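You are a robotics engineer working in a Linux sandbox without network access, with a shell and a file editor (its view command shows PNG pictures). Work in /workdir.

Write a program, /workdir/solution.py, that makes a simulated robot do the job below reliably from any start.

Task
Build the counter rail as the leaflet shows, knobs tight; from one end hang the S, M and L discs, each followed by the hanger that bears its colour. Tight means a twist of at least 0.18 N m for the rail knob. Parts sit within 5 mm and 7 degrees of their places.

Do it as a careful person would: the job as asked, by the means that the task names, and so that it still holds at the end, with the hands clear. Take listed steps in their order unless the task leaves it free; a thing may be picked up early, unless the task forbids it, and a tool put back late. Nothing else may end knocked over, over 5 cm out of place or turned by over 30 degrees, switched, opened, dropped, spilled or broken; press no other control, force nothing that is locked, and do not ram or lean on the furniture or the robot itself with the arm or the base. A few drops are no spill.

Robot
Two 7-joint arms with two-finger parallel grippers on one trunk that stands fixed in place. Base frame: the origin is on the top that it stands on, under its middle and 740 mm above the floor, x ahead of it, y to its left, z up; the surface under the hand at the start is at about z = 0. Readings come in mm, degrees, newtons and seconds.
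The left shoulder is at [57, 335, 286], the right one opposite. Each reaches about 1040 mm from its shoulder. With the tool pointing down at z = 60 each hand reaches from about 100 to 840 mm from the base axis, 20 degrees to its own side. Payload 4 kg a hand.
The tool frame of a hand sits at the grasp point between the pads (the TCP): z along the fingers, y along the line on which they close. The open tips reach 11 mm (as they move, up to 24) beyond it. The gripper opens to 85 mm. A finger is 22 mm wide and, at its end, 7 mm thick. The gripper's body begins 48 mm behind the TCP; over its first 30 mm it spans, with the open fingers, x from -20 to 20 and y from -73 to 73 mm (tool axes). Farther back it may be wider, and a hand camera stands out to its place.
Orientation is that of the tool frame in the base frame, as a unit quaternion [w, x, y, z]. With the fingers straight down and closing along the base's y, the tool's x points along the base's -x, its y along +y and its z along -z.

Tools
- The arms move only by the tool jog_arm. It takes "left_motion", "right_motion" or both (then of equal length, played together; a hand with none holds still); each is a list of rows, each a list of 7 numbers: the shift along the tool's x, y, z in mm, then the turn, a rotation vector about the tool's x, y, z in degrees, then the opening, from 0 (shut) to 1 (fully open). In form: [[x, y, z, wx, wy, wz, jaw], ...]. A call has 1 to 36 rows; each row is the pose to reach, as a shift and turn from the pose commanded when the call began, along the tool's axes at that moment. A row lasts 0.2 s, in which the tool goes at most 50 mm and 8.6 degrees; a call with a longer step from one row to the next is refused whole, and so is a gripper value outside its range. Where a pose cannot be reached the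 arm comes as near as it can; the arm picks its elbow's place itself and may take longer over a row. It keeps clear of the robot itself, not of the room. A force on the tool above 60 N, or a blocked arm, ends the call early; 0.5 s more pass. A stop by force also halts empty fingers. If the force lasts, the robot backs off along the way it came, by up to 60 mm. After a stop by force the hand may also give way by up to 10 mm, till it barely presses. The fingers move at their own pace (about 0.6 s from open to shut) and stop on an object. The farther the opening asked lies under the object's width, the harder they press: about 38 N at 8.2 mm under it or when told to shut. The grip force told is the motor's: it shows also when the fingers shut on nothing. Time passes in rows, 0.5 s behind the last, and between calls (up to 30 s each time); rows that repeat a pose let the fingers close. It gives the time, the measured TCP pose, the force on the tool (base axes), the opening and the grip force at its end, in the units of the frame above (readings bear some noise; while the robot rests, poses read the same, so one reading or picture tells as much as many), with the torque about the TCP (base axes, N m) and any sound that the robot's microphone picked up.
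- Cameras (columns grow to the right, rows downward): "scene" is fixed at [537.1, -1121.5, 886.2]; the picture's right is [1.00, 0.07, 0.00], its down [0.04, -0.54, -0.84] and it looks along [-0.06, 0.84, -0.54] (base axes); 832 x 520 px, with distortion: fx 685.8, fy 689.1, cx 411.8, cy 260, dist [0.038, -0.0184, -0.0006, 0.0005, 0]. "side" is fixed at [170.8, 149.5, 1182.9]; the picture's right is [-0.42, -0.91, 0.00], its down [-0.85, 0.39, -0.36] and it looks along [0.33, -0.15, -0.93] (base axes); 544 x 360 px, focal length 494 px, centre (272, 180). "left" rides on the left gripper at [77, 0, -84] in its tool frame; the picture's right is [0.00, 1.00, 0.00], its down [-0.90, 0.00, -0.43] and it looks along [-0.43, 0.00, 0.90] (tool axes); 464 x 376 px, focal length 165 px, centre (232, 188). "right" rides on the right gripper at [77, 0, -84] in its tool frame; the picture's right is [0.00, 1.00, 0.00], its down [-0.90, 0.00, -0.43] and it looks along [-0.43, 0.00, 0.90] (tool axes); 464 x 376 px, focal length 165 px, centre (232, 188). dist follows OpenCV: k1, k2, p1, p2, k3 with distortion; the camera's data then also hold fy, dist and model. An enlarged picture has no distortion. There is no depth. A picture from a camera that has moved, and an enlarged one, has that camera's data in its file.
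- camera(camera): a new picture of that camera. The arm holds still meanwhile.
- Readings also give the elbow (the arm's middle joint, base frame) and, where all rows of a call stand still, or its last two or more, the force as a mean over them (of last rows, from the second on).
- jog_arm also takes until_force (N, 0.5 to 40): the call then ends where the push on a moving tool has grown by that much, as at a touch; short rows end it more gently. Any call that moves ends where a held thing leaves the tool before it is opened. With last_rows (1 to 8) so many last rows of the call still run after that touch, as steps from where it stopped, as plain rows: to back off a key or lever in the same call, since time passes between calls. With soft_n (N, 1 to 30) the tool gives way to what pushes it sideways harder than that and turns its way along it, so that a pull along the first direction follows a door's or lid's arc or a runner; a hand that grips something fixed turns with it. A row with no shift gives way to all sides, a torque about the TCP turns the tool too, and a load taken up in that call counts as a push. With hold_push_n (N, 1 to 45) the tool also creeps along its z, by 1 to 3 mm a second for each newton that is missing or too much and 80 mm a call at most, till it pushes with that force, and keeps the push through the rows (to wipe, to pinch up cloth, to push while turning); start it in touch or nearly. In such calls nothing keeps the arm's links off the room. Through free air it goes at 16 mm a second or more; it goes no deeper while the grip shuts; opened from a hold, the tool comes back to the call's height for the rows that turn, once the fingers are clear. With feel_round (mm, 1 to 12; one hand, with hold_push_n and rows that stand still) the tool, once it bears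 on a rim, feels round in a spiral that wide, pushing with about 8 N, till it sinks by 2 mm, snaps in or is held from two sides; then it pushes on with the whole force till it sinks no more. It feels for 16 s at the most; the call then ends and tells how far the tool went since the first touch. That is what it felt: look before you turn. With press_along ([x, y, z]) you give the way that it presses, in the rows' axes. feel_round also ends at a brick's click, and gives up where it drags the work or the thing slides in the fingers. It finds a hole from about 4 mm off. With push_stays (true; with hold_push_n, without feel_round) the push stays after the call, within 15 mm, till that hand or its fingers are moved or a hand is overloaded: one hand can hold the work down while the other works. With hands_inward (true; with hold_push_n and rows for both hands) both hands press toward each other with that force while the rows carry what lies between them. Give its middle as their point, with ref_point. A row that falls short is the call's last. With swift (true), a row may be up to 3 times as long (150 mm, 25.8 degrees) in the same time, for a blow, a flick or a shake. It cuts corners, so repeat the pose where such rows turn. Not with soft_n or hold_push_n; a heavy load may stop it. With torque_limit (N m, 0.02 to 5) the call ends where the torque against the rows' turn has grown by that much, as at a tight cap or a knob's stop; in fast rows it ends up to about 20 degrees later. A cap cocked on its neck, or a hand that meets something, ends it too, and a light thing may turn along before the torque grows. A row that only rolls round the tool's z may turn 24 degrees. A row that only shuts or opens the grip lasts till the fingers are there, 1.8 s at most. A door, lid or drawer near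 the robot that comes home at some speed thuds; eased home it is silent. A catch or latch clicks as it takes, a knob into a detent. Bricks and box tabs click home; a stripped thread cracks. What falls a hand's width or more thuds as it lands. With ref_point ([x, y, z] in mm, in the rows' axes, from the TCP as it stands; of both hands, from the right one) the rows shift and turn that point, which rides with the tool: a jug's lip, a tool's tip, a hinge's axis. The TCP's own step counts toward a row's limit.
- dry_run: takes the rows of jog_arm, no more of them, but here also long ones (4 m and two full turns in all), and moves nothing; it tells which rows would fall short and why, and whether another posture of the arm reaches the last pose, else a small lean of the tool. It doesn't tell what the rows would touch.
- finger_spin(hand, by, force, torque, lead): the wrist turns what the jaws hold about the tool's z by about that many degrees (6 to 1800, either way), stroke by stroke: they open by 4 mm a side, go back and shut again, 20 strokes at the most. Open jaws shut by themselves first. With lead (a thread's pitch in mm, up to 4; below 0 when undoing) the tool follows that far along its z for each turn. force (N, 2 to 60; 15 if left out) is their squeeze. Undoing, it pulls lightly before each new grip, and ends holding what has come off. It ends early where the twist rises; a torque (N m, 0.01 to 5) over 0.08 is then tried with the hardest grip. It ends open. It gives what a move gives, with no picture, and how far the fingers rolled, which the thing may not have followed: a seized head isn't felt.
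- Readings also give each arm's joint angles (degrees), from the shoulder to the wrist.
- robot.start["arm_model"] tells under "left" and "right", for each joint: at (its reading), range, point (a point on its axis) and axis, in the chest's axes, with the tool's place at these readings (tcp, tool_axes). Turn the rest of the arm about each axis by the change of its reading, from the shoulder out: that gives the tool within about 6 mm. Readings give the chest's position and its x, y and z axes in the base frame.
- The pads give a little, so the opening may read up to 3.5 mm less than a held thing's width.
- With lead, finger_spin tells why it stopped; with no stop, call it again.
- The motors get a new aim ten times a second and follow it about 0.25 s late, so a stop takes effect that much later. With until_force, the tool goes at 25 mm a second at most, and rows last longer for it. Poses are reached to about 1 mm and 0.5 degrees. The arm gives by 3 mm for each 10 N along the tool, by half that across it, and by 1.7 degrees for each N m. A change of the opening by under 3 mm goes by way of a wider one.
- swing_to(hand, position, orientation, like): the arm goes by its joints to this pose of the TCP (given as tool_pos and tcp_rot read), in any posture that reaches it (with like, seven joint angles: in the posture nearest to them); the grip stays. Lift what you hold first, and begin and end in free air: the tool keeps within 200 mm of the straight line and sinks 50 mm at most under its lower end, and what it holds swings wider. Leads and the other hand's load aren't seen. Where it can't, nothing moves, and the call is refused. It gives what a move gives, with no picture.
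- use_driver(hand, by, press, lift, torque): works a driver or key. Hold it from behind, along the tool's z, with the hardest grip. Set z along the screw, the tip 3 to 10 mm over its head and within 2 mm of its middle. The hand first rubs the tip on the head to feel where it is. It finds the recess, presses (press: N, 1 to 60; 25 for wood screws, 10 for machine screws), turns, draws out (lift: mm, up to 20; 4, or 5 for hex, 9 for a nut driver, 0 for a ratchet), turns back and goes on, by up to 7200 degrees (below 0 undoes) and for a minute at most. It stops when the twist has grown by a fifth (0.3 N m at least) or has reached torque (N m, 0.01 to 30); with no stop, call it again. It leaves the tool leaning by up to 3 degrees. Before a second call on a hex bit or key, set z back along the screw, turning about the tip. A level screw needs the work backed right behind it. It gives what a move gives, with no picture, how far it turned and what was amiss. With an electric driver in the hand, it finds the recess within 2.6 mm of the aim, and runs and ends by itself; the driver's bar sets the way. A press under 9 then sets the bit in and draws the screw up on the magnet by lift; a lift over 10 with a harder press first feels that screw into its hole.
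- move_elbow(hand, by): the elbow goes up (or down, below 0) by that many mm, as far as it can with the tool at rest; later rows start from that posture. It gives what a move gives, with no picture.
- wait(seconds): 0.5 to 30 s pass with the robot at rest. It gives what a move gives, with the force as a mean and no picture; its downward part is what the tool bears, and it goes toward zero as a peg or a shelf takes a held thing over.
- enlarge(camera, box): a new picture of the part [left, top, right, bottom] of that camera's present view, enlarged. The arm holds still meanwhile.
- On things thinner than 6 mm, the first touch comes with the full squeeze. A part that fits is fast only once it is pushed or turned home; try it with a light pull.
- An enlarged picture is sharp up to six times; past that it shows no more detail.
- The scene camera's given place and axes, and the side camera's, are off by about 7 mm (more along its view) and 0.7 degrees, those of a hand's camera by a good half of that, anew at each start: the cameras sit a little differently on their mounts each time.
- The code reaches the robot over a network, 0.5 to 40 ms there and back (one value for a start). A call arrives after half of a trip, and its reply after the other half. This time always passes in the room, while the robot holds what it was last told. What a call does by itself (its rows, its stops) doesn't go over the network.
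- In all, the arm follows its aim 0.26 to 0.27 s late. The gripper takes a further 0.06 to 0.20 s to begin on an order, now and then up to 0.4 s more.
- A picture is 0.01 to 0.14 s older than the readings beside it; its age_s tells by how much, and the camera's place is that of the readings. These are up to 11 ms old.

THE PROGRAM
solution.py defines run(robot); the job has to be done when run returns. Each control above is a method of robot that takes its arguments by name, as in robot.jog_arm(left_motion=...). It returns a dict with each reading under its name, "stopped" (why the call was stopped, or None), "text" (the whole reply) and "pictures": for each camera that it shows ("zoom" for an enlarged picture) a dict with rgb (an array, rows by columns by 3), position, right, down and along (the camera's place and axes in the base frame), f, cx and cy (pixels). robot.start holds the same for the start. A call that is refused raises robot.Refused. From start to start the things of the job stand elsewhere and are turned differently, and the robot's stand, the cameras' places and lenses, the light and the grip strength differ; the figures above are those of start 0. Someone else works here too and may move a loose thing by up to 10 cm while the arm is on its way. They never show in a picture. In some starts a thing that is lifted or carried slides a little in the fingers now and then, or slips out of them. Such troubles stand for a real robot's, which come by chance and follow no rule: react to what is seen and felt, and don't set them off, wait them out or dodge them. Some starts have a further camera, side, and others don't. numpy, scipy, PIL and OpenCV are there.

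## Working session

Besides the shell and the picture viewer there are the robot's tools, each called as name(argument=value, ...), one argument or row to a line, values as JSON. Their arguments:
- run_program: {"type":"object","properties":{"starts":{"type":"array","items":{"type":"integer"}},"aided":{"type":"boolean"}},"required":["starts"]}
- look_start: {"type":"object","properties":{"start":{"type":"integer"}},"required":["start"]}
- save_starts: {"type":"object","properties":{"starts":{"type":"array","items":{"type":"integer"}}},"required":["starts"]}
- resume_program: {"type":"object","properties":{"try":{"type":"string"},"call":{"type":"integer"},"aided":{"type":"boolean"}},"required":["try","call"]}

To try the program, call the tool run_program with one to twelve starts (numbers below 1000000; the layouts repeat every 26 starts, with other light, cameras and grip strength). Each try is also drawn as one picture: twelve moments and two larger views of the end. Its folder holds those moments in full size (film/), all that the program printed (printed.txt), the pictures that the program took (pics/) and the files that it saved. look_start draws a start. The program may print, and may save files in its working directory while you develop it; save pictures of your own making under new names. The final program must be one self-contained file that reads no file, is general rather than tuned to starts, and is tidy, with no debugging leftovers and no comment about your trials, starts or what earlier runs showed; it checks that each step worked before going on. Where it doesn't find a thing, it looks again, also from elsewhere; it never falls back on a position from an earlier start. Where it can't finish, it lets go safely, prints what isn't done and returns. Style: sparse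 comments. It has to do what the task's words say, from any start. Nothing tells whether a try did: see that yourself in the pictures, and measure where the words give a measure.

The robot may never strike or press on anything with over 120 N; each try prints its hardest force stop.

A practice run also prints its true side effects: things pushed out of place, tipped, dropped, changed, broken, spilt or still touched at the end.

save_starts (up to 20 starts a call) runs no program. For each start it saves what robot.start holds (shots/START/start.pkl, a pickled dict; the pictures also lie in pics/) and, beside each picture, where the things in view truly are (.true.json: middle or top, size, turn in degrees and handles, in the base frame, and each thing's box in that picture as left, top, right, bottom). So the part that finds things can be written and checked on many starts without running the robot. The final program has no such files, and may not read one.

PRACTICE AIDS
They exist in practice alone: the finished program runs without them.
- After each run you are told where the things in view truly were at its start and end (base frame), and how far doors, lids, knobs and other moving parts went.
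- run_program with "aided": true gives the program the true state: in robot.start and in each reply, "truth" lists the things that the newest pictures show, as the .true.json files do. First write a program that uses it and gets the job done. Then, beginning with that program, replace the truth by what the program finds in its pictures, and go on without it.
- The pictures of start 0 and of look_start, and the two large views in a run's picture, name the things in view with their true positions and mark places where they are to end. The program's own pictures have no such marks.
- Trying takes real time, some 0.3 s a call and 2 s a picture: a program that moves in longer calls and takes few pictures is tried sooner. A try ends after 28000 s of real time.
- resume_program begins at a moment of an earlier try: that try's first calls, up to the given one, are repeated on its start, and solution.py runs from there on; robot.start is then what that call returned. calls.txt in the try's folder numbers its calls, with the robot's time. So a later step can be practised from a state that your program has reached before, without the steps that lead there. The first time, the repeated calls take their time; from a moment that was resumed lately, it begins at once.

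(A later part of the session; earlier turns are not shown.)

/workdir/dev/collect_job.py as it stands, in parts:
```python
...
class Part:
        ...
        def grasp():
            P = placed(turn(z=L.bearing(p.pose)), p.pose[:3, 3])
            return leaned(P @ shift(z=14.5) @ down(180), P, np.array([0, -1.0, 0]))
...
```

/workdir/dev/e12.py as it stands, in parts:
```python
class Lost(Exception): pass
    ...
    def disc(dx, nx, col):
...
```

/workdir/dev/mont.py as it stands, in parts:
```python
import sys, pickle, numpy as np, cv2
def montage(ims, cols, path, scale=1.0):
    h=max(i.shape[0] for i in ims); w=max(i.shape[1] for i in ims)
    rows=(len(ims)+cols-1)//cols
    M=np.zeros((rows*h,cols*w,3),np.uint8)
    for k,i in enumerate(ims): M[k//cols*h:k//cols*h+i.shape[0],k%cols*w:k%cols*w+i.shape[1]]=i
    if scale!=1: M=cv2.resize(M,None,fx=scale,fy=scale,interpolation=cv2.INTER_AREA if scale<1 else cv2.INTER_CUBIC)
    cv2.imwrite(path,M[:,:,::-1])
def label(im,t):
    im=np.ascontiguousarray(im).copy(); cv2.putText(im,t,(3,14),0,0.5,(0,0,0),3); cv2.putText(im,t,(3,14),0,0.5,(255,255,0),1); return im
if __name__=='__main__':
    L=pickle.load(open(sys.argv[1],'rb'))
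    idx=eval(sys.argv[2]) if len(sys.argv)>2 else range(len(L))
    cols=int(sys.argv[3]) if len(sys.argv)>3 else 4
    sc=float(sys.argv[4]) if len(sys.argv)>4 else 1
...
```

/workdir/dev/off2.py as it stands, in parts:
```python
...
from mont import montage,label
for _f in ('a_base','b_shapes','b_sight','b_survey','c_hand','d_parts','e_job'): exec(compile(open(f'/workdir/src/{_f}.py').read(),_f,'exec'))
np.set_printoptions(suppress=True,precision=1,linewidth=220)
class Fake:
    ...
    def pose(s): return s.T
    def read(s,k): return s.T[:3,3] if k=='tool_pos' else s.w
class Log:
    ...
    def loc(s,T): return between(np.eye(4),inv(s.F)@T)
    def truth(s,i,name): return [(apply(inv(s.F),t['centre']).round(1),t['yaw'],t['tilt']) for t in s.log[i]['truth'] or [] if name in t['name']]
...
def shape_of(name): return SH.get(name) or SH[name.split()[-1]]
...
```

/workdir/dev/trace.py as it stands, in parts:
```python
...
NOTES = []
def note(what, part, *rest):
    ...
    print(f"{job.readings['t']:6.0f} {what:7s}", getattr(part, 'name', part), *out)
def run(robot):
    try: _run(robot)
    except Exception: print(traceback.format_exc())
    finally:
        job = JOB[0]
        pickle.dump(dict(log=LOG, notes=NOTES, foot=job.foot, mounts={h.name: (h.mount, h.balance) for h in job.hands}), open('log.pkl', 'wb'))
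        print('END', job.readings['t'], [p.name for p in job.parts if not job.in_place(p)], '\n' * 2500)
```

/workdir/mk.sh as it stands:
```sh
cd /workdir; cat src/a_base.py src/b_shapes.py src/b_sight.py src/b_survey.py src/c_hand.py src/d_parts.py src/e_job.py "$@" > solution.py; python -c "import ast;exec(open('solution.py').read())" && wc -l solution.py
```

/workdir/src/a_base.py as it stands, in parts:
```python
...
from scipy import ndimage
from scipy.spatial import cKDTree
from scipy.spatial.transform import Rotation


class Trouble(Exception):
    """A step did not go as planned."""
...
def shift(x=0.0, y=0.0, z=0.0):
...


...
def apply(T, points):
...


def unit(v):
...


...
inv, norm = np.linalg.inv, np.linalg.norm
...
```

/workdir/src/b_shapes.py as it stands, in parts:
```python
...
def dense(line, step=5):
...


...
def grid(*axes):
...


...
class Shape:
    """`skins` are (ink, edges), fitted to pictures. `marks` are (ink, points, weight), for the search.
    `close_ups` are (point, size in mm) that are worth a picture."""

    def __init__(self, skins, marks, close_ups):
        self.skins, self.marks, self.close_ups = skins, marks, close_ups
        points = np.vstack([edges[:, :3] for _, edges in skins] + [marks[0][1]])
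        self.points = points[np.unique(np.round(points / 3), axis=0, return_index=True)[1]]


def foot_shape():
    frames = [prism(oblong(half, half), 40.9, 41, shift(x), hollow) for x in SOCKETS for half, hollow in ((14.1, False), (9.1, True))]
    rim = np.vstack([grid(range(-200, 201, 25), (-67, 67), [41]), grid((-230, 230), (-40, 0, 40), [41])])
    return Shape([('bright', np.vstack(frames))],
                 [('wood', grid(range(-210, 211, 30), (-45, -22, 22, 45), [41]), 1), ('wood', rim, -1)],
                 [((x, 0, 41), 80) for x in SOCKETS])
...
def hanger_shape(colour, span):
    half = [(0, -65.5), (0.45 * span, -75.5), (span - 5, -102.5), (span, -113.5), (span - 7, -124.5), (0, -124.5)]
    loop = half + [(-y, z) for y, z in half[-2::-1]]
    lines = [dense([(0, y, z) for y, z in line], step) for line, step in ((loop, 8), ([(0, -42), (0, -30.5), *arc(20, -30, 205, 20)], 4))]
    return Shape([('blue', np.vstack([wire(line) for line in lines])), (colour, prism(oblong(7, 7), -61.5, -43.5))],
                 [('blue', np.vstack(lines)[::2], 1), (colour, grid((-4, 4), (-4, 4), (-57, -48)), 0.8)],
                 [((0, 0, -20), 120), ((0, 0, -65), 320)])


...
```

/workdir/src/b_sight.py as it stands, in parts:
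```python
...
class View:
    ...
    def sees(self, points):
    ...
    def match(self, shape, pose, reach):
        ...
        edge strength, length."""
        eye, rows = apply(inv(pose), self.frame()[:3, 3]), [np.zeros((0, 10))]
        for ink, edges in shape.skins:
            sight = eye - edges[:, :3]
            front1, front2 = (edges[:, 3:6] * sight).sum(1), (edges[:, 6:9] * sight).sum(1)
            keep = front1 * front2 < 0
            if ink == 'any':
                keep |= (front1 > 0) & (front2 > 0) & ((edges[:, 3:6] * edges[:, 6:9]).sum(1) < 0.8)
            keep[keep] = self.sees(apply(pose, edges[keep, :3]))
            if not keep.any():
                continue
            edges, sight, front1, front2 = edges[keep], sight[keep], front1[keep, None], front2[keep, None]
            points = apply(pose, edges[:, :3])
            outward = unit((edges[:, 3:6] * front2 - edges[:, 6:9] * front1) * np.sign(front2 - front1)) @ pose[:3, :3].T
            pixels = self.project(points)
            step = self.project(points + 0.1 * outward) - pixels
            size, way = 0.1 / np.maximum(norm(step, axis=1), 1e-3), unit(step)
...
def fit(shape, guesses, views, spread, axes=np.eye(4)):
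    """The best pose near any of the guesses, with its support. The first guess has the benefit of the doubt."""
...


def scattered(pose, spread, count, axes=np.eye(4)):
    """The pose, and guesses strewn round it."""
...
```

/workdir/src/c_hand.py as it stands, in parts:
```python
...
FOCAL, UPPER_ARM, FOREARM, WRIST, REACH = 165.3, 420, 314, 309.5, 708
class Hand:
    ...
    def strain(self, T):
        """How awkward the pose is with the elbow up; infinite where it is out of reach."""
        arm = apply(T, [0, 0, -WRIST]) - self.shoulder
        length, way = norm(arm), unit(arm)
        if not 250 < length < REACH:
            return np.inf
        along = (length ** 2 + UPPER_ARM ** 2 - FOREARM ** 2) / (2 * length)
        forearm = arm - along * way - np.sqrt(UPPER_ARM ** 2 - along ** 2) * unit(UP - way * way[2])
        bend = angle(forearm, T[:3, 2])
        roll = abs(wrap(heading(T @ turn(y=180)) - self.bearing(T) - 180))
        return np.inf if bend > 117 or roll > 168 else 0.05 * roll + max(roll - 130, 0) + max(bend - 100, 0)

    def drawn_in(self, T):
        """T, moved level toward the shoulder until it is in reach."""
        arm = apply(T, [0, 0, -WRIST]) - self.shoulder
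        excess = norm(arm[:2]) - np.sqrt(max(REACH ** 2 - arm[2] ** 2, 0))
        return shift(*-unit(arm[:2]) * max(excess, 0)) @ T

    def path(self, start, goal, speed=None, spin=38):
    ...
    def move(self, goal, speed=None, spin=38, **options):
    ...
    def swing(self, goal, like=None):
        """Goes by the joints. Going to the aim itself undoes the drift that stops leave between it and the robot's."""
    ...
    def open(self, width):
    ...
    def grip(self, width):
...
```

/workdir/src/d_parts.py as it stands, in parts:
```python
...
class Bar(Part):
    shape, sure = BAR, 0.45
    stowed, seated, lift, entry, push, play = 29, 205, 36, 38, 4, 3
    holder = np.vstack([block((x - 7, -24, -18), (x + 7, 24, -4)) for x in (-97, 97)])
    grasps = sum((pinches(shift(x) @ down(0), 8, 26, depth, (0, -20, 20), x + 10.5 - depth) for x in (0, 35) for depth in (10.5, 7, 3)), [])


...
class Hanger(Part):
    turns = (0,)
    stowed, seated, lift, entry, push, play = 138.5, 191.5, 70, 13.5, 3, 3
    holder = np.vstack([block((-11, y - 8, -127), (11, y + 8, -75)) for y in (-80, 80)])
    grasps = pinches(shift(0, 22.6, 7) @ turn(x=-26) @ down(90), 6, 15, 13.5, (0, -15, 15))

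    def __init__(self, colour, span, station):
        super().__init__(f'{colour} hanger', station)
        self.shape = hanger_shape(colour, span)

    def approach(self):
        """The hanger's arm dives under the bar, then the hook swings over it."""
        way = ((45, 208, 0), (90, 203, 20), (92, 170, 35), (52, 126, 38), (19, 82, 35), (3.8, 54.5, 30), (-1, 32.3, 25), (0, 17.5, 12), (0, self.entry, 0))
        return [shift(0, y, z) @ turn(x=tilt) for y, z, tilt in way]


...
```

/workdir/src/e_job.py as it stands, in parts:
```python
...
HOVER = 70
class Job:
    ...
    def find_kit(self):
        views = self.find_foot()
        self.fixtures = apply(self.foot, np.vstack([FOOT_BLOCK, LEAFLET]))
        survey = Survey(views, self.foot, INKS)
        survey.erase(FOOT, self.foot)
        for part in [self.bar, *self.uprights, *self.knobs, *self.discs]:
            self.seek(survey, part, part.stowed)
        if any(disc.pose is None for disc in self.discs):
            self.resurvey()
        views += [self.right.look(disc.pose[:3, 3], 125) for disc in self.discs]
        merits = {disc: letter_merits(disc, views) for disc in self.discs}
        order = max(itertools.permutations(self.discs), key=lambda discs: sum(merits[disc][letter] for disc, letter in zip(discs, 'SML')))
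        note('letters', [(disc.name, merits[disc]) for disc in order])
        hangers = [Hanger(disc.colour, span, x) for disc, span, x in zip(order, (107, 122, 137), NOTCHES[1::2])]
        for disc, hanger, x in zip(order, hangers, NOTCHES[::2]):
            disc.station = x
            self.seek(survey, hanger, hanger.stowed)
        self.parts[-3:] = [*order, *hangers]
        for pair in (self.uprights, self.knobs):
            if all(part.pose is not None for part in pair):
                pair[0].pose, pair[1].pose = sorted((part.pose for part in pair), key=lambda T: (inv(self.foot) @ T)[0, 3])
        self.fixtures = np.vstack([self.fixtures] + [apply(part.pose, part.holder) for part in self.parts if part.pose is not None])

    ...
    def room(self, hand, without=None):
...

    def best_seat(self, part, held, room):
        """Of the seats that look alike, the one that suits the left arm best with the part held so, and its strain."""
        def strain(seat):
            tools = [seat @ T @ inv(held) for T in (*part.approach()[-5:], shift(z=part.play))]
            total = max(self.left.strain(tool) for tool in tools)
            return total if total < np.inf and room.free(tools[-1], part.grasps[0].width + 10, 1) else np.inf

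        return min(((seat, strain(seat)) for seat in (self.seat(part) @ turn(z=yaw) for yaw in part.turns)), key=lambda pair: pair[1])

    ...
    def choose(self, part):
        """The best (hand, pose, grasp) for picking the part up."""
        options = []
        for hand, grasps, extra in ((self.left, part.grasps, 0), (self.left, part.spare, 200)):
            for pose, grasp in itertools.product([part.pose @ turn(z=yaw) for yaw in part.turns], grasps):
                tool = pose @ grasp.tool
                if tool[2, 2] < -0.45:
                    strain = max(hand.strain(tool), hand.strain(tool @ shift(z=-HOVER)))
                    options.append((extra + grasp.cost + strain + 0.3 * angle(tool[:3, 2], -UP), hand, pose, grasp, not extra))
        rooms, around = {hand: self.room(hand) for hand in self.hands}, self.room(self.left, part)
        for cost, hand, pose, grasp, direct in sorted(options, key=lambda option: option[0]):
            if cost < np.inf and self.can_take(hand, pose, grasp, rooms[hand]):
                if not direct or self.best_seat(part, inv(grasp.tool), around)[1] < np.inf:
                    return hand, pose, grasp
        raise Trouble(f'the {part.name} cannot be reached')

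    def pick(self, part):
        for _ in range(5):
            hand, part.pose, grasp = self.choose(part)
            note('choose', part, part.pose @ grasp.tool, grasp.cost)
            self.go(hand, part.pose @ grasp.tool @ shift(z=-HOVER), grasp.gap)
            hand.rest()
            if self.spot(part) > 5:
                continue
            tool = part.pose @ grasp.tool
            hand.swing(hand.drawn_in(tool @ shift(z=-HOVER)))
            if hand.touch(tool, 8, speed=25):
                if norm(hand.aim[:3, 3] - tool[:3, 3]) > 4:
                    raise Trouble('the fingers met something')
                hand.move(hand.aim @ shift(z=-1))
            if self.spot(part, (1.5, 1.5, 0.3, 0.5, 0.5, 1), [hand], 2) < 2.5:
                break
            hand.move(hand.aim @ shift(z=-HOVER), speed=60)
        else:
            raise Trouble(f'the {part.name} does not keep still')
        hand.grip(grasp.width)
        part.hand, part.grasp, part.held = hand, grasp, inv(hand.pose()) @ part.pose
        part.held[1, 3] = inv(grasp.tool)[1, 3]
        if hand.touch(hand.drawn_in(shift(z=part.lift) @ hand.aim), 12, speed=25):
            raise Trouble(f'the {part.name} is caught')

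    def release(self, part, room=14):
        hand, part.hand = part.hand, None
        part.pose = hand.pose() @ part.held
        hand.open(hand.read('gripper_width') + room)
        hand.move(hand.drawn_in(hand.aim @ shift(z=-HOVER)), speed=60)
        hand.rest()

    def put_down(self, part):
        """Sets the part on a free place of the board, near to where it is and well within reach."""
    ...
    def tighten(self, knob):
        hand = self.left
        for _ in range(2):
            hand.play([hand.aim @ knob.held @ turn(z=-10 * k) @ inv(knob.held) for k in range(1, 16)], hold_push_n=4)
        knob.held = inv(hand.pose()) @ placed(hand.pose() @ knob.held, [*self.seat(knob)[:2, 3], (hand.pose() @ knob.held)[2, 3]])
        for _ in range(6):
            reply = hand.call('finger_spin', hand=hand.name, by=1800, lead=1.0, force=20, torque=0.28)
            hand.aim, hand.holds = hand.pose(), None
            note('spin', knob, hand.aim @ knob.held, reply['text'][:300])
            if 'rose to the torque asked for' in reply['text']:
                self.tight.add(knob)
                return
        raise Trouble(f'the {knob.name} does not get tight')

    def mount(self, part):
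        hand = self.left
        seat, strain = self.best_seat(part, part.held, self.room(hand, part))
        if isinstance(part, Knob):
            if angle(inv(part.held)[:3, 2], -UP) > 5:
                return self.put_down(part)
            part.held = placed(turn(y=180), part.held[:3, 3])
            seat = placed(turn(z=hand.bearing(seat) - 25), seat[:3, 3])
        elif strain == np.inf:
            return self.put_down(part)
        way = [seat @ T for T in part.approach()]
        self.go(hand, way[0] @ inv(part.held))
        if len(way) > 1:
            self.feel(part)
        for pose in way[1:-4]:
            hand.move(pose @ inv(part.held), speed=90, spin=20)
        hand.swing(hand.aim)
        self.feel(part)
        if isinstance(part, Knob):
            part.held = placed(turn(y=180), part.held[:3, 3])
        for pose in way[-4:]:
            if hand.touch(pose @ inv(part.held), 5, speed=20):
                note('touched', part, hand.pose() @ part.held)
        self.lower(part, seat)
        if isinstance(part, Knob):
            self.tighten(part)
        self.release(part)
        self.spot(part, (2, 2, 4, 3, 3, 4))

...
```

```bash
cd /workdir && python - <<'EOF'
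import re
def sub(f,a,b):
    s=open(f).read(); assert s.count(a)==1,(f,a,s.count(a)); open(f,'w').write(s.replace(a,b))
sub('src/b_shapes.py','''    `close_ups` are (point, size in mm) that are worth a picture."""

    def __init__(self, skins, marks, close_ups):
        self.skins, self.marks, self.close_ups = skins, marks, close_ups
''','''    `close_ups` are (point, size in mm) that are worth a picture. `core` are the middles of 3 mm balls that hide what is behind them."""

    def __init__(self, skins, marks, close_ups, core=np.zeros((0, 3))):
        self.skins, self.marks, self.close_ups, self.core = skins, marks, close_ups, core
''')
sub('src/b_shapes.py','''return_index=True)[1]]

''','''return_index=True)[1]]

    def hides(self, points, eye):
        way = unit(eye - points)
        ahead = way @ self.core.T - (way * points).sum(1)[:, None]
        return ((ahead > 5) & (cdist(points, self.core, 'sqeuclidean') - ahead ** 2 < 2.8 ** 2)).any(1)

''')
sub('src/b_shapes.py','''                 [((0, 0, -20), 120), ((0, 0, -65), 320)])''','''                 [((0, 0, -20), 120), ((0, 0, -65), 320)],
                 np.vstack([dense(line, 3) for line in lines] + [grid((-4, 0, 4), (-4, 0, 4), range(-58, -45, 4))]))''')
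sub('src/a_base.py','from scipy.spatial import cKDTree\n','from scipy.spatial import cKDTree\nfrom scipy.spatial.distance import cdist\n')
sub('src/b_sight.py','keep[keep] = self.sees(apply(pose, edges[keep, :3]))','keep[keep] = self.sees(apply(pose, edges[keep, :3])) & ~shape.hides(edges[keep, :3], eye)')
EOF
cat > dev/t10.py <<'EOF'
exec(open('/workdir/dev/off2.py').read())
for run in ('021_start2','021_start8','021_start11'):
    G=Log(run)
    for w,n,r,_ in G.notes:
        if w in('spot','feel') and 'hanger' in n and r[0] is not None:
            views=[G[i] for i in r[2]]; t=time.time()
            sp=(4,4,1.5,3,3,5)
            p,s=fit(shape_of(n),scattered(r[0],sp,5),views,sp)
            print(run,w,n,G.loc(r[0]),round(r[1],2),G.loc(p),round(s,2),G.truth(r[2][0],{'y':'small','g':'medium','r':'large'}[n[0]]),round(time.time()-t,1))
EOF
python dev/t10.py | cut -c1-200 | head -48
```

```text
021_start2 spot yellow hanger [-332.7  -19.   138.9   -0.2    0.9    0. ] 0.43 [-332.7  -18.9  138.9   -0.2    0.9   -0. ] 0.62 [(array([-334.3,  -20.2,   85.5]), 45.0, 1)] 1.5
021_start2 spot yellow hanger [-332.2  -19.3  138.9   -0.2    1.    -0.1] 0.55 [-332.2  -19.5  138.7   -0.     1.1   -0.1] 0.78 [(array([-334.3,  -20.2,   85.5]), 45.0, 1)] 0.8
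021_start2 feel yellow hanger [-332.8  -16.2  205.3    0.1    1.    -0.3] 0.47 [-332.7  -15.2  204.5   -0.2    1.1   -0.2] 0.63 [(array([-333.6,  -20.9,  155.5]), 45.0, 1)] 1.6
021_start2 feel yellow hanger [-73.9  41.4 402.4   0.3  -0.   -0.2] 0.61 [-74.   41.3 402.5   0.3   0.1  -0.2] 0.72 [(array([-74.8,  39.8, 350.5]), 45.0, 0)] 1.6
021_start2 feel yellow hanger [-74.5  19.3 273.   34.8   0.2  -0.1] 0.55 [-74.5  19.2 273.1  34.9   0.2  -0.1] 0.65 [(array([-74.8,  48.3, 229.5]), 45.0, 35)] 2.0
021_start2 spot yellow hanger [-74.1   0.5 190.3   2.9  -0.    0.2] 0.59 [-74.2   0.5 190.4   2.8  -0.    0.1] 0.7 [(array([-74.8,   1.6, 138.5]), 45.0, 3)] 2.2
021_start2 spot green hanger [-388.   -19.4  139.3   -0.1    0.7   -0. ] 0.4 [-388.   -19.7  140.    -0.2    0.7   -0.1] 0.59 [(array([-389.5,  -20.2,   85.5]), 45.0, 1)] 1.7
021_start2 spot green hanger [-387.9  -19.3  139.3   -0.1    0.8   -0.1] 0.53 [-387.9  -19.3  139.3   -0.2    0.9   -0.1] 0.79 [(array([-389.5,  -20.2,   85.5]), 45.0, 1)] 0.8
021_start2 feel green hanger [-387.1  -20.5  211.4   -0.7    0.5   -0.3] 0.4 [-387.1  -22.5  212.9   -0.5    0.7   -0.2] 0.56 [(array([-388.8,  -19.5,  154.5]), 45.0, 1)] 1.6
021_start2 feel green hanger [ 25.7  46.9 395.3   0.6  -0.   -0. ] 0.64 [ 25.7  46.9 395.3   0.5   0.   -0. ] 0.76 [(array([ 24.9,  46.2, 342.5]), 45.0, 1)] 1.5
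021_start2 feel green hanger [ 26.1  19.4 273.6  35.    0.1   0.1] 0.57 [ 26.1  19.3 273.6  35.    0.2   0.2] 0.67 [(array([ 25.6,  48.3, 230.5]), 45.0, 35)] 1.8
021_start2 spot green hanger [ 26.    0.2 190.3   2.9   0.   -0.1] 0.63 [ 26.    0.2 190.5   2.9   0.1  -0.1] 0.73 [(array([ 25.6,   1.6, 138.5]), 45.0, 3)] 1.9
021_start2 spot red hanger [-278.1  -18.4  137.5   -0.1    0.9   -0.1] 0.53 [-278.   -18.3  137.3   -0.1    0.9   -0.1] 0.68 [(array([-279.2,  -20.2,   85.5]), 45.0, 1)] 2.5
021_start2 spot red hanger [-277.5  -18.9  137.5   -0.2    1.    -0. ] 0.56 [-277.5  -19.3  137.5   -0.1    1.    -0.1] 0.8 [(array([-279.2,  -20.2,   85.5]), 45.0, 1)] 1.3
021_start2 feel red hanger [-277.8  -16.5  206.7   -0.2    1.2   -0.1] 0.63 [-277.8  -16.5  206.8   -0.2    1.2   -0.1] 0.78 [(array([-279.2,  -20.2,  156.5]), 45.0, 1)] 1.8
021_start2 spot red hanger [-300.4  -22.5  134.4   -1.8    0.9   -0.2] 0.42 [-302.3  -23.1  133.6   -2.1   -0.    -0.2] 0.41 [(array([-287.6,  -24.4,   84.5]), 45.0, 12)] 1.9
021_start2 spot red hanger [-301.1  -22.2  134.4   -1.8    1.3   -0.3] 0.52 [-300.8  -24.   133.1   -7.     1.5   -0.3] 0.59 [(array([-286.2,  -24.4,   83.5]), 45.0, 14)] 0.9
021_start2 spot red hanger [-302.3  -23.5  133.6   -1.7    0.6   -0.4] 0.4 [-302.9  -25.9  133.    -1.4    0.3   -0.4] 0.41 [(array([-286.2,  -24.4,   83.5]), 45.0, 14)] 1.7
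021_start2 spot red hanger [-302.   -23.2  133.6   -1.8    0.7   -0.4] 0.51 [-301.7  -23.1  133.2   -2.     0.9   -0.4] 0.56 [(array([-286.2,  -24.4,   83.5]), 45.0, 14)] 0.8
021_start2 spot red hanger [-302.9  -24.9  133.    -1.4    0.3   -0.4] 0.39 [-303.8  -27.2  132.5   -1.2   -0.2   -0.3] 0.4 [(array([-286.2,  -24.4,   83.5]), 45.0, 14)] 1.6
021_start2 spot red hanger [-302.9  -24.7  133.    -1.5    0.3   -0.4] 0.52 [-302.7  -24.7  132.6   -2.     0.5   -0.4] 0.56 [(array([-286.2,  -24.4,   83.5]), 45.0, 14)] 0.8
021_start2 spot red hanger [-302.8  -30.5  132.4   -0.4    0.4   -0.4] 0.42 [-302.7  -33.4  131.9   -0.8    0.4   -0.4] 0.41 [(array([-286.2,  -24.4,   83.5]), 45.0, 14)] 1.7
021_start2 spot red hanger [-303.6  -31.4  131.8    0.4   -0.    -0.3] 0.41 [-304.1  -33.1  131.4    0.5   -0.3   -0.3] 0.41 [(array([-286.2,  -24.4,   83.5]), 45.0, 14)] 1.6
021_start2 spot red hanger [-303.4  -31.3  131.8    0.4    0.1   -0.3] 0.54 [-303.3  -31.1  131.4    0.2    0.2   -0.4] 0.57 [(array([-286.2,  -24.4,   83.5]), 45.0, 14)] 0.8
021_start2 spot red hanger [-303.7  -32.5  131.5    0.6   -0.    -0.3] 0.42 [-303.5  -35.4  130.9   -0.6    0.1   -0.4] 0.42 [(array([-286.2,  -24.4,   83.5]), 45.0, 14)] 1.6
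021_start2 spot red hanger [-303.   -32.7  131.3   -0.1    0.3   -0.4] 0.54 [-305.4  -26.7  129.1   -2.5   -0.9   -0.4] 0.59 [(array([-286.2,  -24.4,   83.5]), 45.0, 14)] 0.8
021_start2 spot red hanger [-303.6  -33.3  130.5    0.8   -0.1   -0.3] 0.4 [-304.4  -35.7  130.    -0.2   -0.5   -0.4] 0.39 [(array([-286.2,  -24.4,   83.5]), 45.0, 14)] 2.2
021_start2 spot red hanger [-303.4  -33.2  130.4    0.8    0.    -0.4] 0.52 [-303.   -33.1  130.     0.7    0.3   -0.4] 0.56 [(array([-286.2,  -24.4,   83.5]), 45.0, 14)] 0.9
021_start2 spot red hanger [-304.2  -35.3  130.3    1.5   -0.3   -0.3] 0.41 [-303.6  -40.6  129.7   -0.3    0.    -0.4] 0.41 [(array([-286.2,  -24.4,   83.5]), 45.0, 14)] 2.3
021_start2 spot red hanger [-304.   -35.   130.3    1.5   -0.2   -0.3] 0.53 [-303.8  -34.7  129.9    1.4   -0.    -0.4] 0.58 [(array([-286.2,  -24.4,   83.5]), 45.0, 14)] 0.8
021_start8 spot yellow hanger [-332.5  -20.3  140.2   -0.5    1.2   -0.1] 0.46 [-332.5  -20.7  140.8   -0.3    1.3   -0.1] 0.65 [(array([-334.2,  -20.2,   86.2]), 45.0, 1)] 2.0
021_start8 spot yellow hanger [-332.5  -20.1  140.2   -0.5    1.4    0. ] 0.52 [-332.5  -19.9  140.1   -0.6    1.3    0. ] 0.77 [(array([-334.2,  -20.2,   86.2]), 45.0, 1)] 0.8
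021_start8 feel yellow hanger [-332.5  -20.2  210.2   -0.7    1.4   -0. ] 0.49 [-332.5  -20.5  210.2   -0.5    1.3    0. ] 0.69 [(array([-334.2,  -20.2,  156.2]), 45.0, 1)] 1.5
021_start8 feel yellow hanger [-74.5  43.1 398.    0.7  -0.1   0.2] 0.6 [-74.5  43.1 398.    0.7  -0.2   0.2] 0.72 [(array([-74. ,  44.9, 345.2]), 45.0, 1)] 1.4
021_start8 feel yellow hanger [-75.1  19.6 273.7  35.   -0.3   0.1] 0.53 [-75.1  19.7 273.6  35.   -0.3   0.1] 0.63 [(array([-74.7,  49.9, 230.2]), 45.0, 35)] 1.5
021_start8 spot yellow hanger [-75.3  -0.9 192.3  -1.4   0.1  -0. ] 0.63 [-75.3  -0.9 192.1  -1.4   0.    0. ] 0.74 [(array([-75.4,  -1.7, 139.2]), 45.0, 1)] 1.6
021_start8 spot green hanger [-387.9  -19.2  139.4   -0.5    1.1   -0. ] 0.42 [-387.9  -19.5  139.7   -0.5    1.2   -0. ] 0.63 [(array([-389.3,  -20.3,   86.2]), 45.0, 1)] 1.5
021_start8 spot green hanger [-387.9  -19.2  139.4   -0.5    1.2   -0. ] 0.55 [-387.9  -19.7  139.3   -0.4    1.1   -0. ] 0.8 [(array([-389.3,  -20.3,   86.2]), 45.0, 1)] 0.8
021_start8 feel green hanger [-388.8  -18.7  207.5   -0.5    1.3    0.1] 0.42 [-388.8  -19.   207.6   -0.3    1.2   -0. ] 0.6 [(array([-390. ,  -21. ,  155.2]), 45.0, 1)] 1.6
021_start8 feel green hanger [ 24.5  42.  399.7   0.4  -0.1  -0.1] 0.62 [ 24.5  42.  399.6   0.4  -0.2  -0.1] 0.74 [(array([ 24.3,  42.9, 347.2]), 45.0, 0)] 1.6
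021_start8 feel green hanger [ 24.6  18.3 273.5  34.8   0.    0. ] 0.55 [ 24.6  18.4 273.4  34.8  -0.   -0. ] 0.65 [(array([ 24.3,  48.5, 230.2]), 45.0, 35)] 1.6
021_start8 spot green hanger [ 25.   -0.9 192.    0.2   0.   -0.1] 0.64 [ 25.   -0.9 191.9   0.2  -0.   -0. ] 0.74 [(array([ 25. ,  -0.3, 139.2]), 45.0, 0)] 1.6
021_start8 spot red hanger [-278.1  -20.9  140.8   -0.3    1.    -0. ] 0.56 [-278.2  -21.2  141.1   -0.3    1.    -0. ] 0.72 [(array([-279. ,  -20.2,   86.2]), 45.0, 1)] 1.8
021_start8 spot red hanger [-277.9  -20.   140.8   -0.2    1.    -0.1] 0.52 [-277.9  -19.3  140.7    0.3    1.    -0.1] 0.79 [(array([-279. ,  -20.2,   86.2]), 45.0, 1)] 0.8
021_start8 feel red hanger [-277.6  -21.9  211.2   -0.3    1.    -0.1] 0.62 [-277.6  -21.9  211.    -0.2    1.    -0.1] 0.78 [(array([-278.3,  -20.9,  156.2]), 45.0, 1)] 1.7
021_start8 feel red hanger [124.1  44.6 396.5   0.1  -0.1  -0.1] 0.62 [124.   44.6 396.5   0.1  -0.2  -0.1] 0.74 [(array([124. ,  45. , 344.2]), 45.0, 0)] 1.7
021_start8 feel red hanger [124.9  18.7 273.9  35.1  -0.2   0.3] 0.56 [125.   18.7 273.8  35.1  -0.3   0.3] 0.66 [(array([125.4,  49.3, 230.2]), 45.0, 35)] 1.7
021_start8 spot red hanger [124.5  -0.7 191.9  -0.8   0.1  -0.2] 0.59 [124.5  -0.7 191.9  -0.8   0.1  -0.2] 0.68 [(array([124.7,  -0.9, 139.2]), 45.0, 1)] 1.8
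```

```bash
cd /workdir && cat dev/t6.py | head -30; cat > dev/t11.py <<'EOF'
exec(open('/workdir/dev/off2.py').read())
for run in ('021_start2','021_start8','021_start11'):
    G=Log(run)
    n0=[k for w,n,r,k in G.notes if w=='seek'][0]
    views=[G[i] for i in range(n0) if G.log[i]['hand'] and 170<G.log[i]['pic']['f']<330]
    print(len(views),n0)
    for w,n,r,_ in G.notes:
        if w=='seek' and 'hanger' in n:
            sp=(3,3,2,2,2,3)
            p,s=fit(shape_of(n),scattered(r[0],sp,2),views,sp)
            print(run,w,n,G.loc(r[0]),round(r[1],2),G.loc(p),round(s,2))
EOF
python dev/t11.py; grep -v '^$' runs/021_start8/printed.txt | cut -c1-130 | grep -v -e letters | head -70 | awk '{print $1,$2,$3,$4,$(NF-2),$(NF-1),$NF}' | tr '\n' ';'
```

```text
exec(open('/workdir/dev/off.py').read())
import json
for s in range(int(sys.argv[1]),int(sys.argv[2])):
    st=pickle.load(open(f'shots/{s}/start.pkl','rb'))
    H={n:Fake(n) for n in('left','right')}
    for n in H:
        h=Hand(None,n,st); H[n].T=h.pose(); H[n].balance=grey(st['pictures'][n])
    V=[View(p,list(H.values()),H.get(n)) for n,p in st['pictures'].items()]
    tr=[t for t in json.load(open(f'shots/{s}/pics/000_scene.true.json'))['things'] if 'notched' in t['name']][0] if 0 else None
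    j=json.load(open(f'shots/{s}/pics/000_scene.true.json')); j=j if isinstance(j,list) else j['things']
    f=[t for t in j if 'foot' in t['name']][0]
    t=time.time(); S=Survey(V,shift(550)@turn(z=90),['wood']); C=S.search(FOOT,0,3)
    P=C[0][0]; print(s,len(V),(P[:2,3]-f['centre'][:2]).round(0),round(wrap(2*(heading(P)-45))/2,1),np.round([m for _,m in C],2),round(time.time()-t,1),end=' | ' if s%2==0 else '\n')
11 44
021_start2 seek yellow hanger [-334.   -19.9  138.9   -0.     0.5   -0. ] 0.52 [-334.   -19.9  138.8   -0.     0.5   -0. ] 0.59
021_start2 seek green hanger [-389.3  -19.9  138.4    0.     0.4    0. ] 0.55 [-389.2  -19.9  138.5    0.1    0.4   -0. ] 0.61
021_start2 seek red hanger [-279.1  -19.8  139.1   -0.     0.5   -0. ] 0.59 [-279.1  -19.8  139.1   -0.     0.5   -0. ] 0.65
11 44
021_start8 seek yellow hanger [-334.2  -20.   139.     0.     0.5   -0.1] 0.52 [-334.2  -20.   139.     0.     0.5   -0.1] 0.59
021_start8 seek green hanger [-389.6  -20.   138.7    0.     0.4   -0. ] 0.55 [-389.5  -20.   138.8    0.     0.4   -0. ] 0.62
021_start8 seek red hanger [-279.2  -20.   139.1    0.     0.5   -0. ] 0.59 [-279.2  -20.   139.1    0.     0.5   -0. ] 0.65
11 44
021_start11 seek yellow hanger [-334.1  -20.4  139.4    0.2    0.6   -0.1] 0.53 [-334.1  -20.4  139.4    0.2    0.6   -0.1] 0.6
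021_start11 seek green hanger [-389.3  -20.3  139.1    0.1    0.6    0.1] 0.56 [-389.2  -20.3  139.3    0.1    0.6    0.1] 0.62
021_start11 seek red hanger [-279.3  -20.2  139.     0.1    0.5   -0. ] 0.61 [-279.3  -20.2  139.     0.1    0.5   -0. ] 0.67
58 seek bar [ -6.3 -179.9] 0.60;58 seek first upright 2.2 -176.6] 0.53;58 seek second upright 0.1 -87.8] 0.51;58 seek first knob -0.3 -156.1] 0.70;58 seek second knob -0.1 114.6] 0.65;58 seek yellow disc -0.2 179.7] 0.51;58 seek green disc -0. -179.9] 0.41;58 seek red disc 0. -179.9] 0.45;58 seek yellow hanger 0.5 -0.1] 0.52;58 seek green hanger -0. ] 0.55;58 seek red hanger -0. ] 0.59;58 choose first upright 124.7 0.2] 0;108 spot first upright 0.68 pics 47-50;112 spot first upright 0.75 pics 51-52;117 feel first upright 0.66 pics 53-56;127 feel first upright 0.64 pics 57-60;133 lower first upright -89.9] 0 0.27;138 spot first upright 0.70 pics 61-64;138 choose second upright 122.2 0.2] 0;144 spot second upright 0.68 pics 65-68;149 spot second upright 0.74 pics 69-70;154 feel second upright 0.65 pics 71-74;161 feel second upright 0.59 pics 75-78;167 lower second upright -89.9] 0 0.41;172 spot second upright 0.67 pics 79-82;172 choose bar [ 0. 0.1] 0.00;179 spot bar [ 0.68 pics 83-87;184 spot bar [ 0.70 pics 88-89;189 feel bar [ 0.73 pics 90-94;197 feel bar [ 0.67 pics 95-99;204 lower bar [ -179.9] 0 -0.01;209 spot bar [ 0.70 pics 100-104;209 choose first knob -82.7 11.2] 8;215 spot first knob 0.74 pics 105-106;219 spot first knob 0.73 pics 107-107;224 feel first knob 0.72 pics 108-109;234 choose first knob 84.7 0.3] 0;237 spot first knob 0.71 pics 110-111;241 spot first knob 0.70 pics 112-112;246 feel first knob 0.69 pics 113-114;255 feel first knob 0.66 pics 115-116;259 lower first knob -125.7] 0 6.24;327 spin first knob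 -115.8] t: 327.3;left_tool_pos: [353.7, -98.3, 246.7] [353.7, -98.3, 246.7];left_tcp_rot: [-0.006, 0.579, 0.815, 0.579, 0.815, -0.004];left_force: [0.0, -1.0, -0.4] [0.0, -1.0, -0.4];left_mean force: [0.02, -0.14, [0.02, -0.14, -0.13];left_torque: [0.01, 0.0, 0.02] [0.01, 0.0, 0.02];left_gripper_width: 41.7   left_gripper_width: 41.7 left_gripper_width: 41.7;left_finger_force: 0.1   left_finger_force: 0.1 left_finger_force: 0.1;left_joint angles: [25.9, 44.0, 36.6, 82.9, 168.2;400 spin first knob -115.6] t: 400.2;left_tool_pos: [355.3, -97.5, 246.1] [355.3, -97.5, 246.1];left_tcp_rot: [-0.006, 0.578, 0.816, 0.578, 0.816, -0.002];left_force: [0.3, 1.2, 0.4] [0.3, 1.2, 0.4];left_mean force: [0.14, 0.01, [0.14, 0.01, -0.16];left_torque: [0.02, -0.04, 0.0] [0.02, -0.04, 0.0];left_gripper_width: 41.7   left_gripper_width: 41.7 left_gripper_width: 41.7;left_finger_force: 0.0   left_finger_force: 0.0 left_finger_force: 0.0;left_joint angles: [26.1, 43.8, 36.1, 82.7, 168.7];436 spin first knob 27.8] t: 436.0;left_tool_pos: [355.1, -97.8, 245.4] [355.1, -97.8, 245.4];left_tcp_rot: [-0.002, -0.593, 0.805, -0.593, 0.805, 0.001];left_force: [0.2, 0.4, 0.2] [0.2, 0.4, 0.2];left_mean force: [-0.01, 0.23, [-0.01, 0.23, 0.08];left_torque: [0.01, 0.03, -0.03] [0.01, 0.03, -0.03];left_gripper_width: 41.3   left_gripper_width: 41.3 left_gripper_width: 41.3;left_finger_force: 0.2   left_finger_force: 0.2 left_finger_force: 0.2;left_joint angles: [41.2, 33.8, 13.7, 74.6, 41.5];440 spot first knob 0.71 pics 117-118;
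```

```bash
cd /workdir && cat > dev/ed.py <<'EOF'
def sub(f,a,b):
    f='/workdir/src/'+f+'.py' if '/' not in f else f
    s=open(f).read(); assert s.count(a)==1,(f,a,s.count(a)); open(f,'w').write(s.replace(a,b))
EOF
python - <<'EOF'
exec(open('/workdir/dev/ed.py').read())
sub('c_hand','''        """T, moved level toward the shoulder until it is in reach."""
        arm = apply(T, [0, 0, -WRIST]) - self.shoulder
        excess = norm(arm[:2]) - np.sqrt(max(REACH ** 2 - arm[2] ** 2, 0))
        return shift(*-unit(arm[:2]) * max(excess, 0)) @ T
''','''        """T, moved level until it is in reach and clear of the other arm's shoulder."""
        arm, off = apply(T, [0, 0, -WRIST]) - self.shoulder, apply(T, [0, 0, -60]) - self.other.shoulder
        excess = norm(arm[:2]) - np.sqrt(max(REACH ** 2 - arm[2] ** 2, 0))
        lack = np.interp(off[2], [-85, 0], [132, 142]) - norm(off[:2])
        return shift(*unit(off[:2]) * max(lack, 0) - unit(arm[:2]) * max(excess, 0)) @ T
''')
sub('c_hand','''        if not 250 < length < REACH:
''','''        if not 250 < length < REACH + 0.1 or norm((self.drawn_in(T) - T)[:3, 3]) > 5:
''')
sub('d_parts','''    turns = (0,)
''','''    turns, sure = (0,), 0.47
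''')
sub('d_parts','for depth in (10.5, 7, 3)), [])','for depth in (14, 9, 5)), [])')
sub('d_parts','x + 10.5 - depth','x + 14 - depth')
sub('e_job','def best_seat(self, part, held, room):','def best_seat(self, part, held, room, margin):')
sub('e_job','part.grasps[0].width + 10, 1)','part.grasps[0].width + 10, margin)')
sub('e_job','inv(grasp.tool), around)','inv(grasp.tool), around, 1)')
sub('e_job','self.best_seat(part, part.held, self.room(hand, part))','self.best_seat(part, part.held, self.room(hand, part), -4)')
sub('e_job','hand.strain(tool @ shift(z=-HOVER)))','hand.strain(hand.drawn_in(tool @ shift(z=-HOVER))))')
sub('e_job','''            tool = part.pose @ grasp.tool
            hand.swing(''','''            tool = hand.drawn_in(part.pose @ grasp.tool)
            hand.swing(''')
sub('e_job','hand.move(hand.aim @ shift(z=-HOVER), speed=60)','hand.move(hand.drawn_in(hand.aim @ shift(z=-HOVER)), speed=60)')
sub('e_job','''        hand.grip(grasp.width)
        part.hand, part.grasp, part.held = hand, grasp, inv(hand.pose()) @ part.pose
''','''        pose, part.pose = part.pose, None
        hand.grip(grasp.width)
        part.pose, part.hand, part.grasp, part.held = pose, hand, grasp, inv(hand.pose()) @ pose
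''')
sub('e_job',"reply['text'][:300])","reply['text'].splitlines()[-1][-110:])")
sub('e_job',"note('letters', [(disc.name, merits[disc]) for disc in order])","note('letters', None, str([(disc.colour, [round(float(m), 2) for m in merits[disc].values()]) for disc in order]))")
sub('e_job','''        elif strain == np.inf:
            return self.put_down(part)''','''        elif strain == np.inf:
            raise Trouble('no seat')''')
s=open('dev/trace.py').read()
s=s.replace('def run(robot):','''STATES = []
def state(job):
    return dict(t=job.readings['t'], foot=job.foot, fixtures=job.fixtures, tight=[p.name for p in job.tight],
                parts=[(p.name, p.station, p.pose, p.held, p.hand and p.hand.name, p.grasp and tuple(p.grasp)) for p in job.parts],
                hands=[{k: getattr(h, k) for k in ('aim', 'jaw', 'mount', 'holds', 'balance', 'posture')} for h in job.hands])
_advance = Job.advance
def __advance(self, part):
    STATES.append(pickle.loads(pickle.dumps(state(self)))); return _advance(self, part)
Job.advance = __advance
def run(robot):''').replace('notes=NOTES,','notes=NOTES, states=STATES,')
open('dev/trace.py','w').write(s)
EOF
sh mk.sh dev/trace.py
```

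```text
1179 solution.py
```

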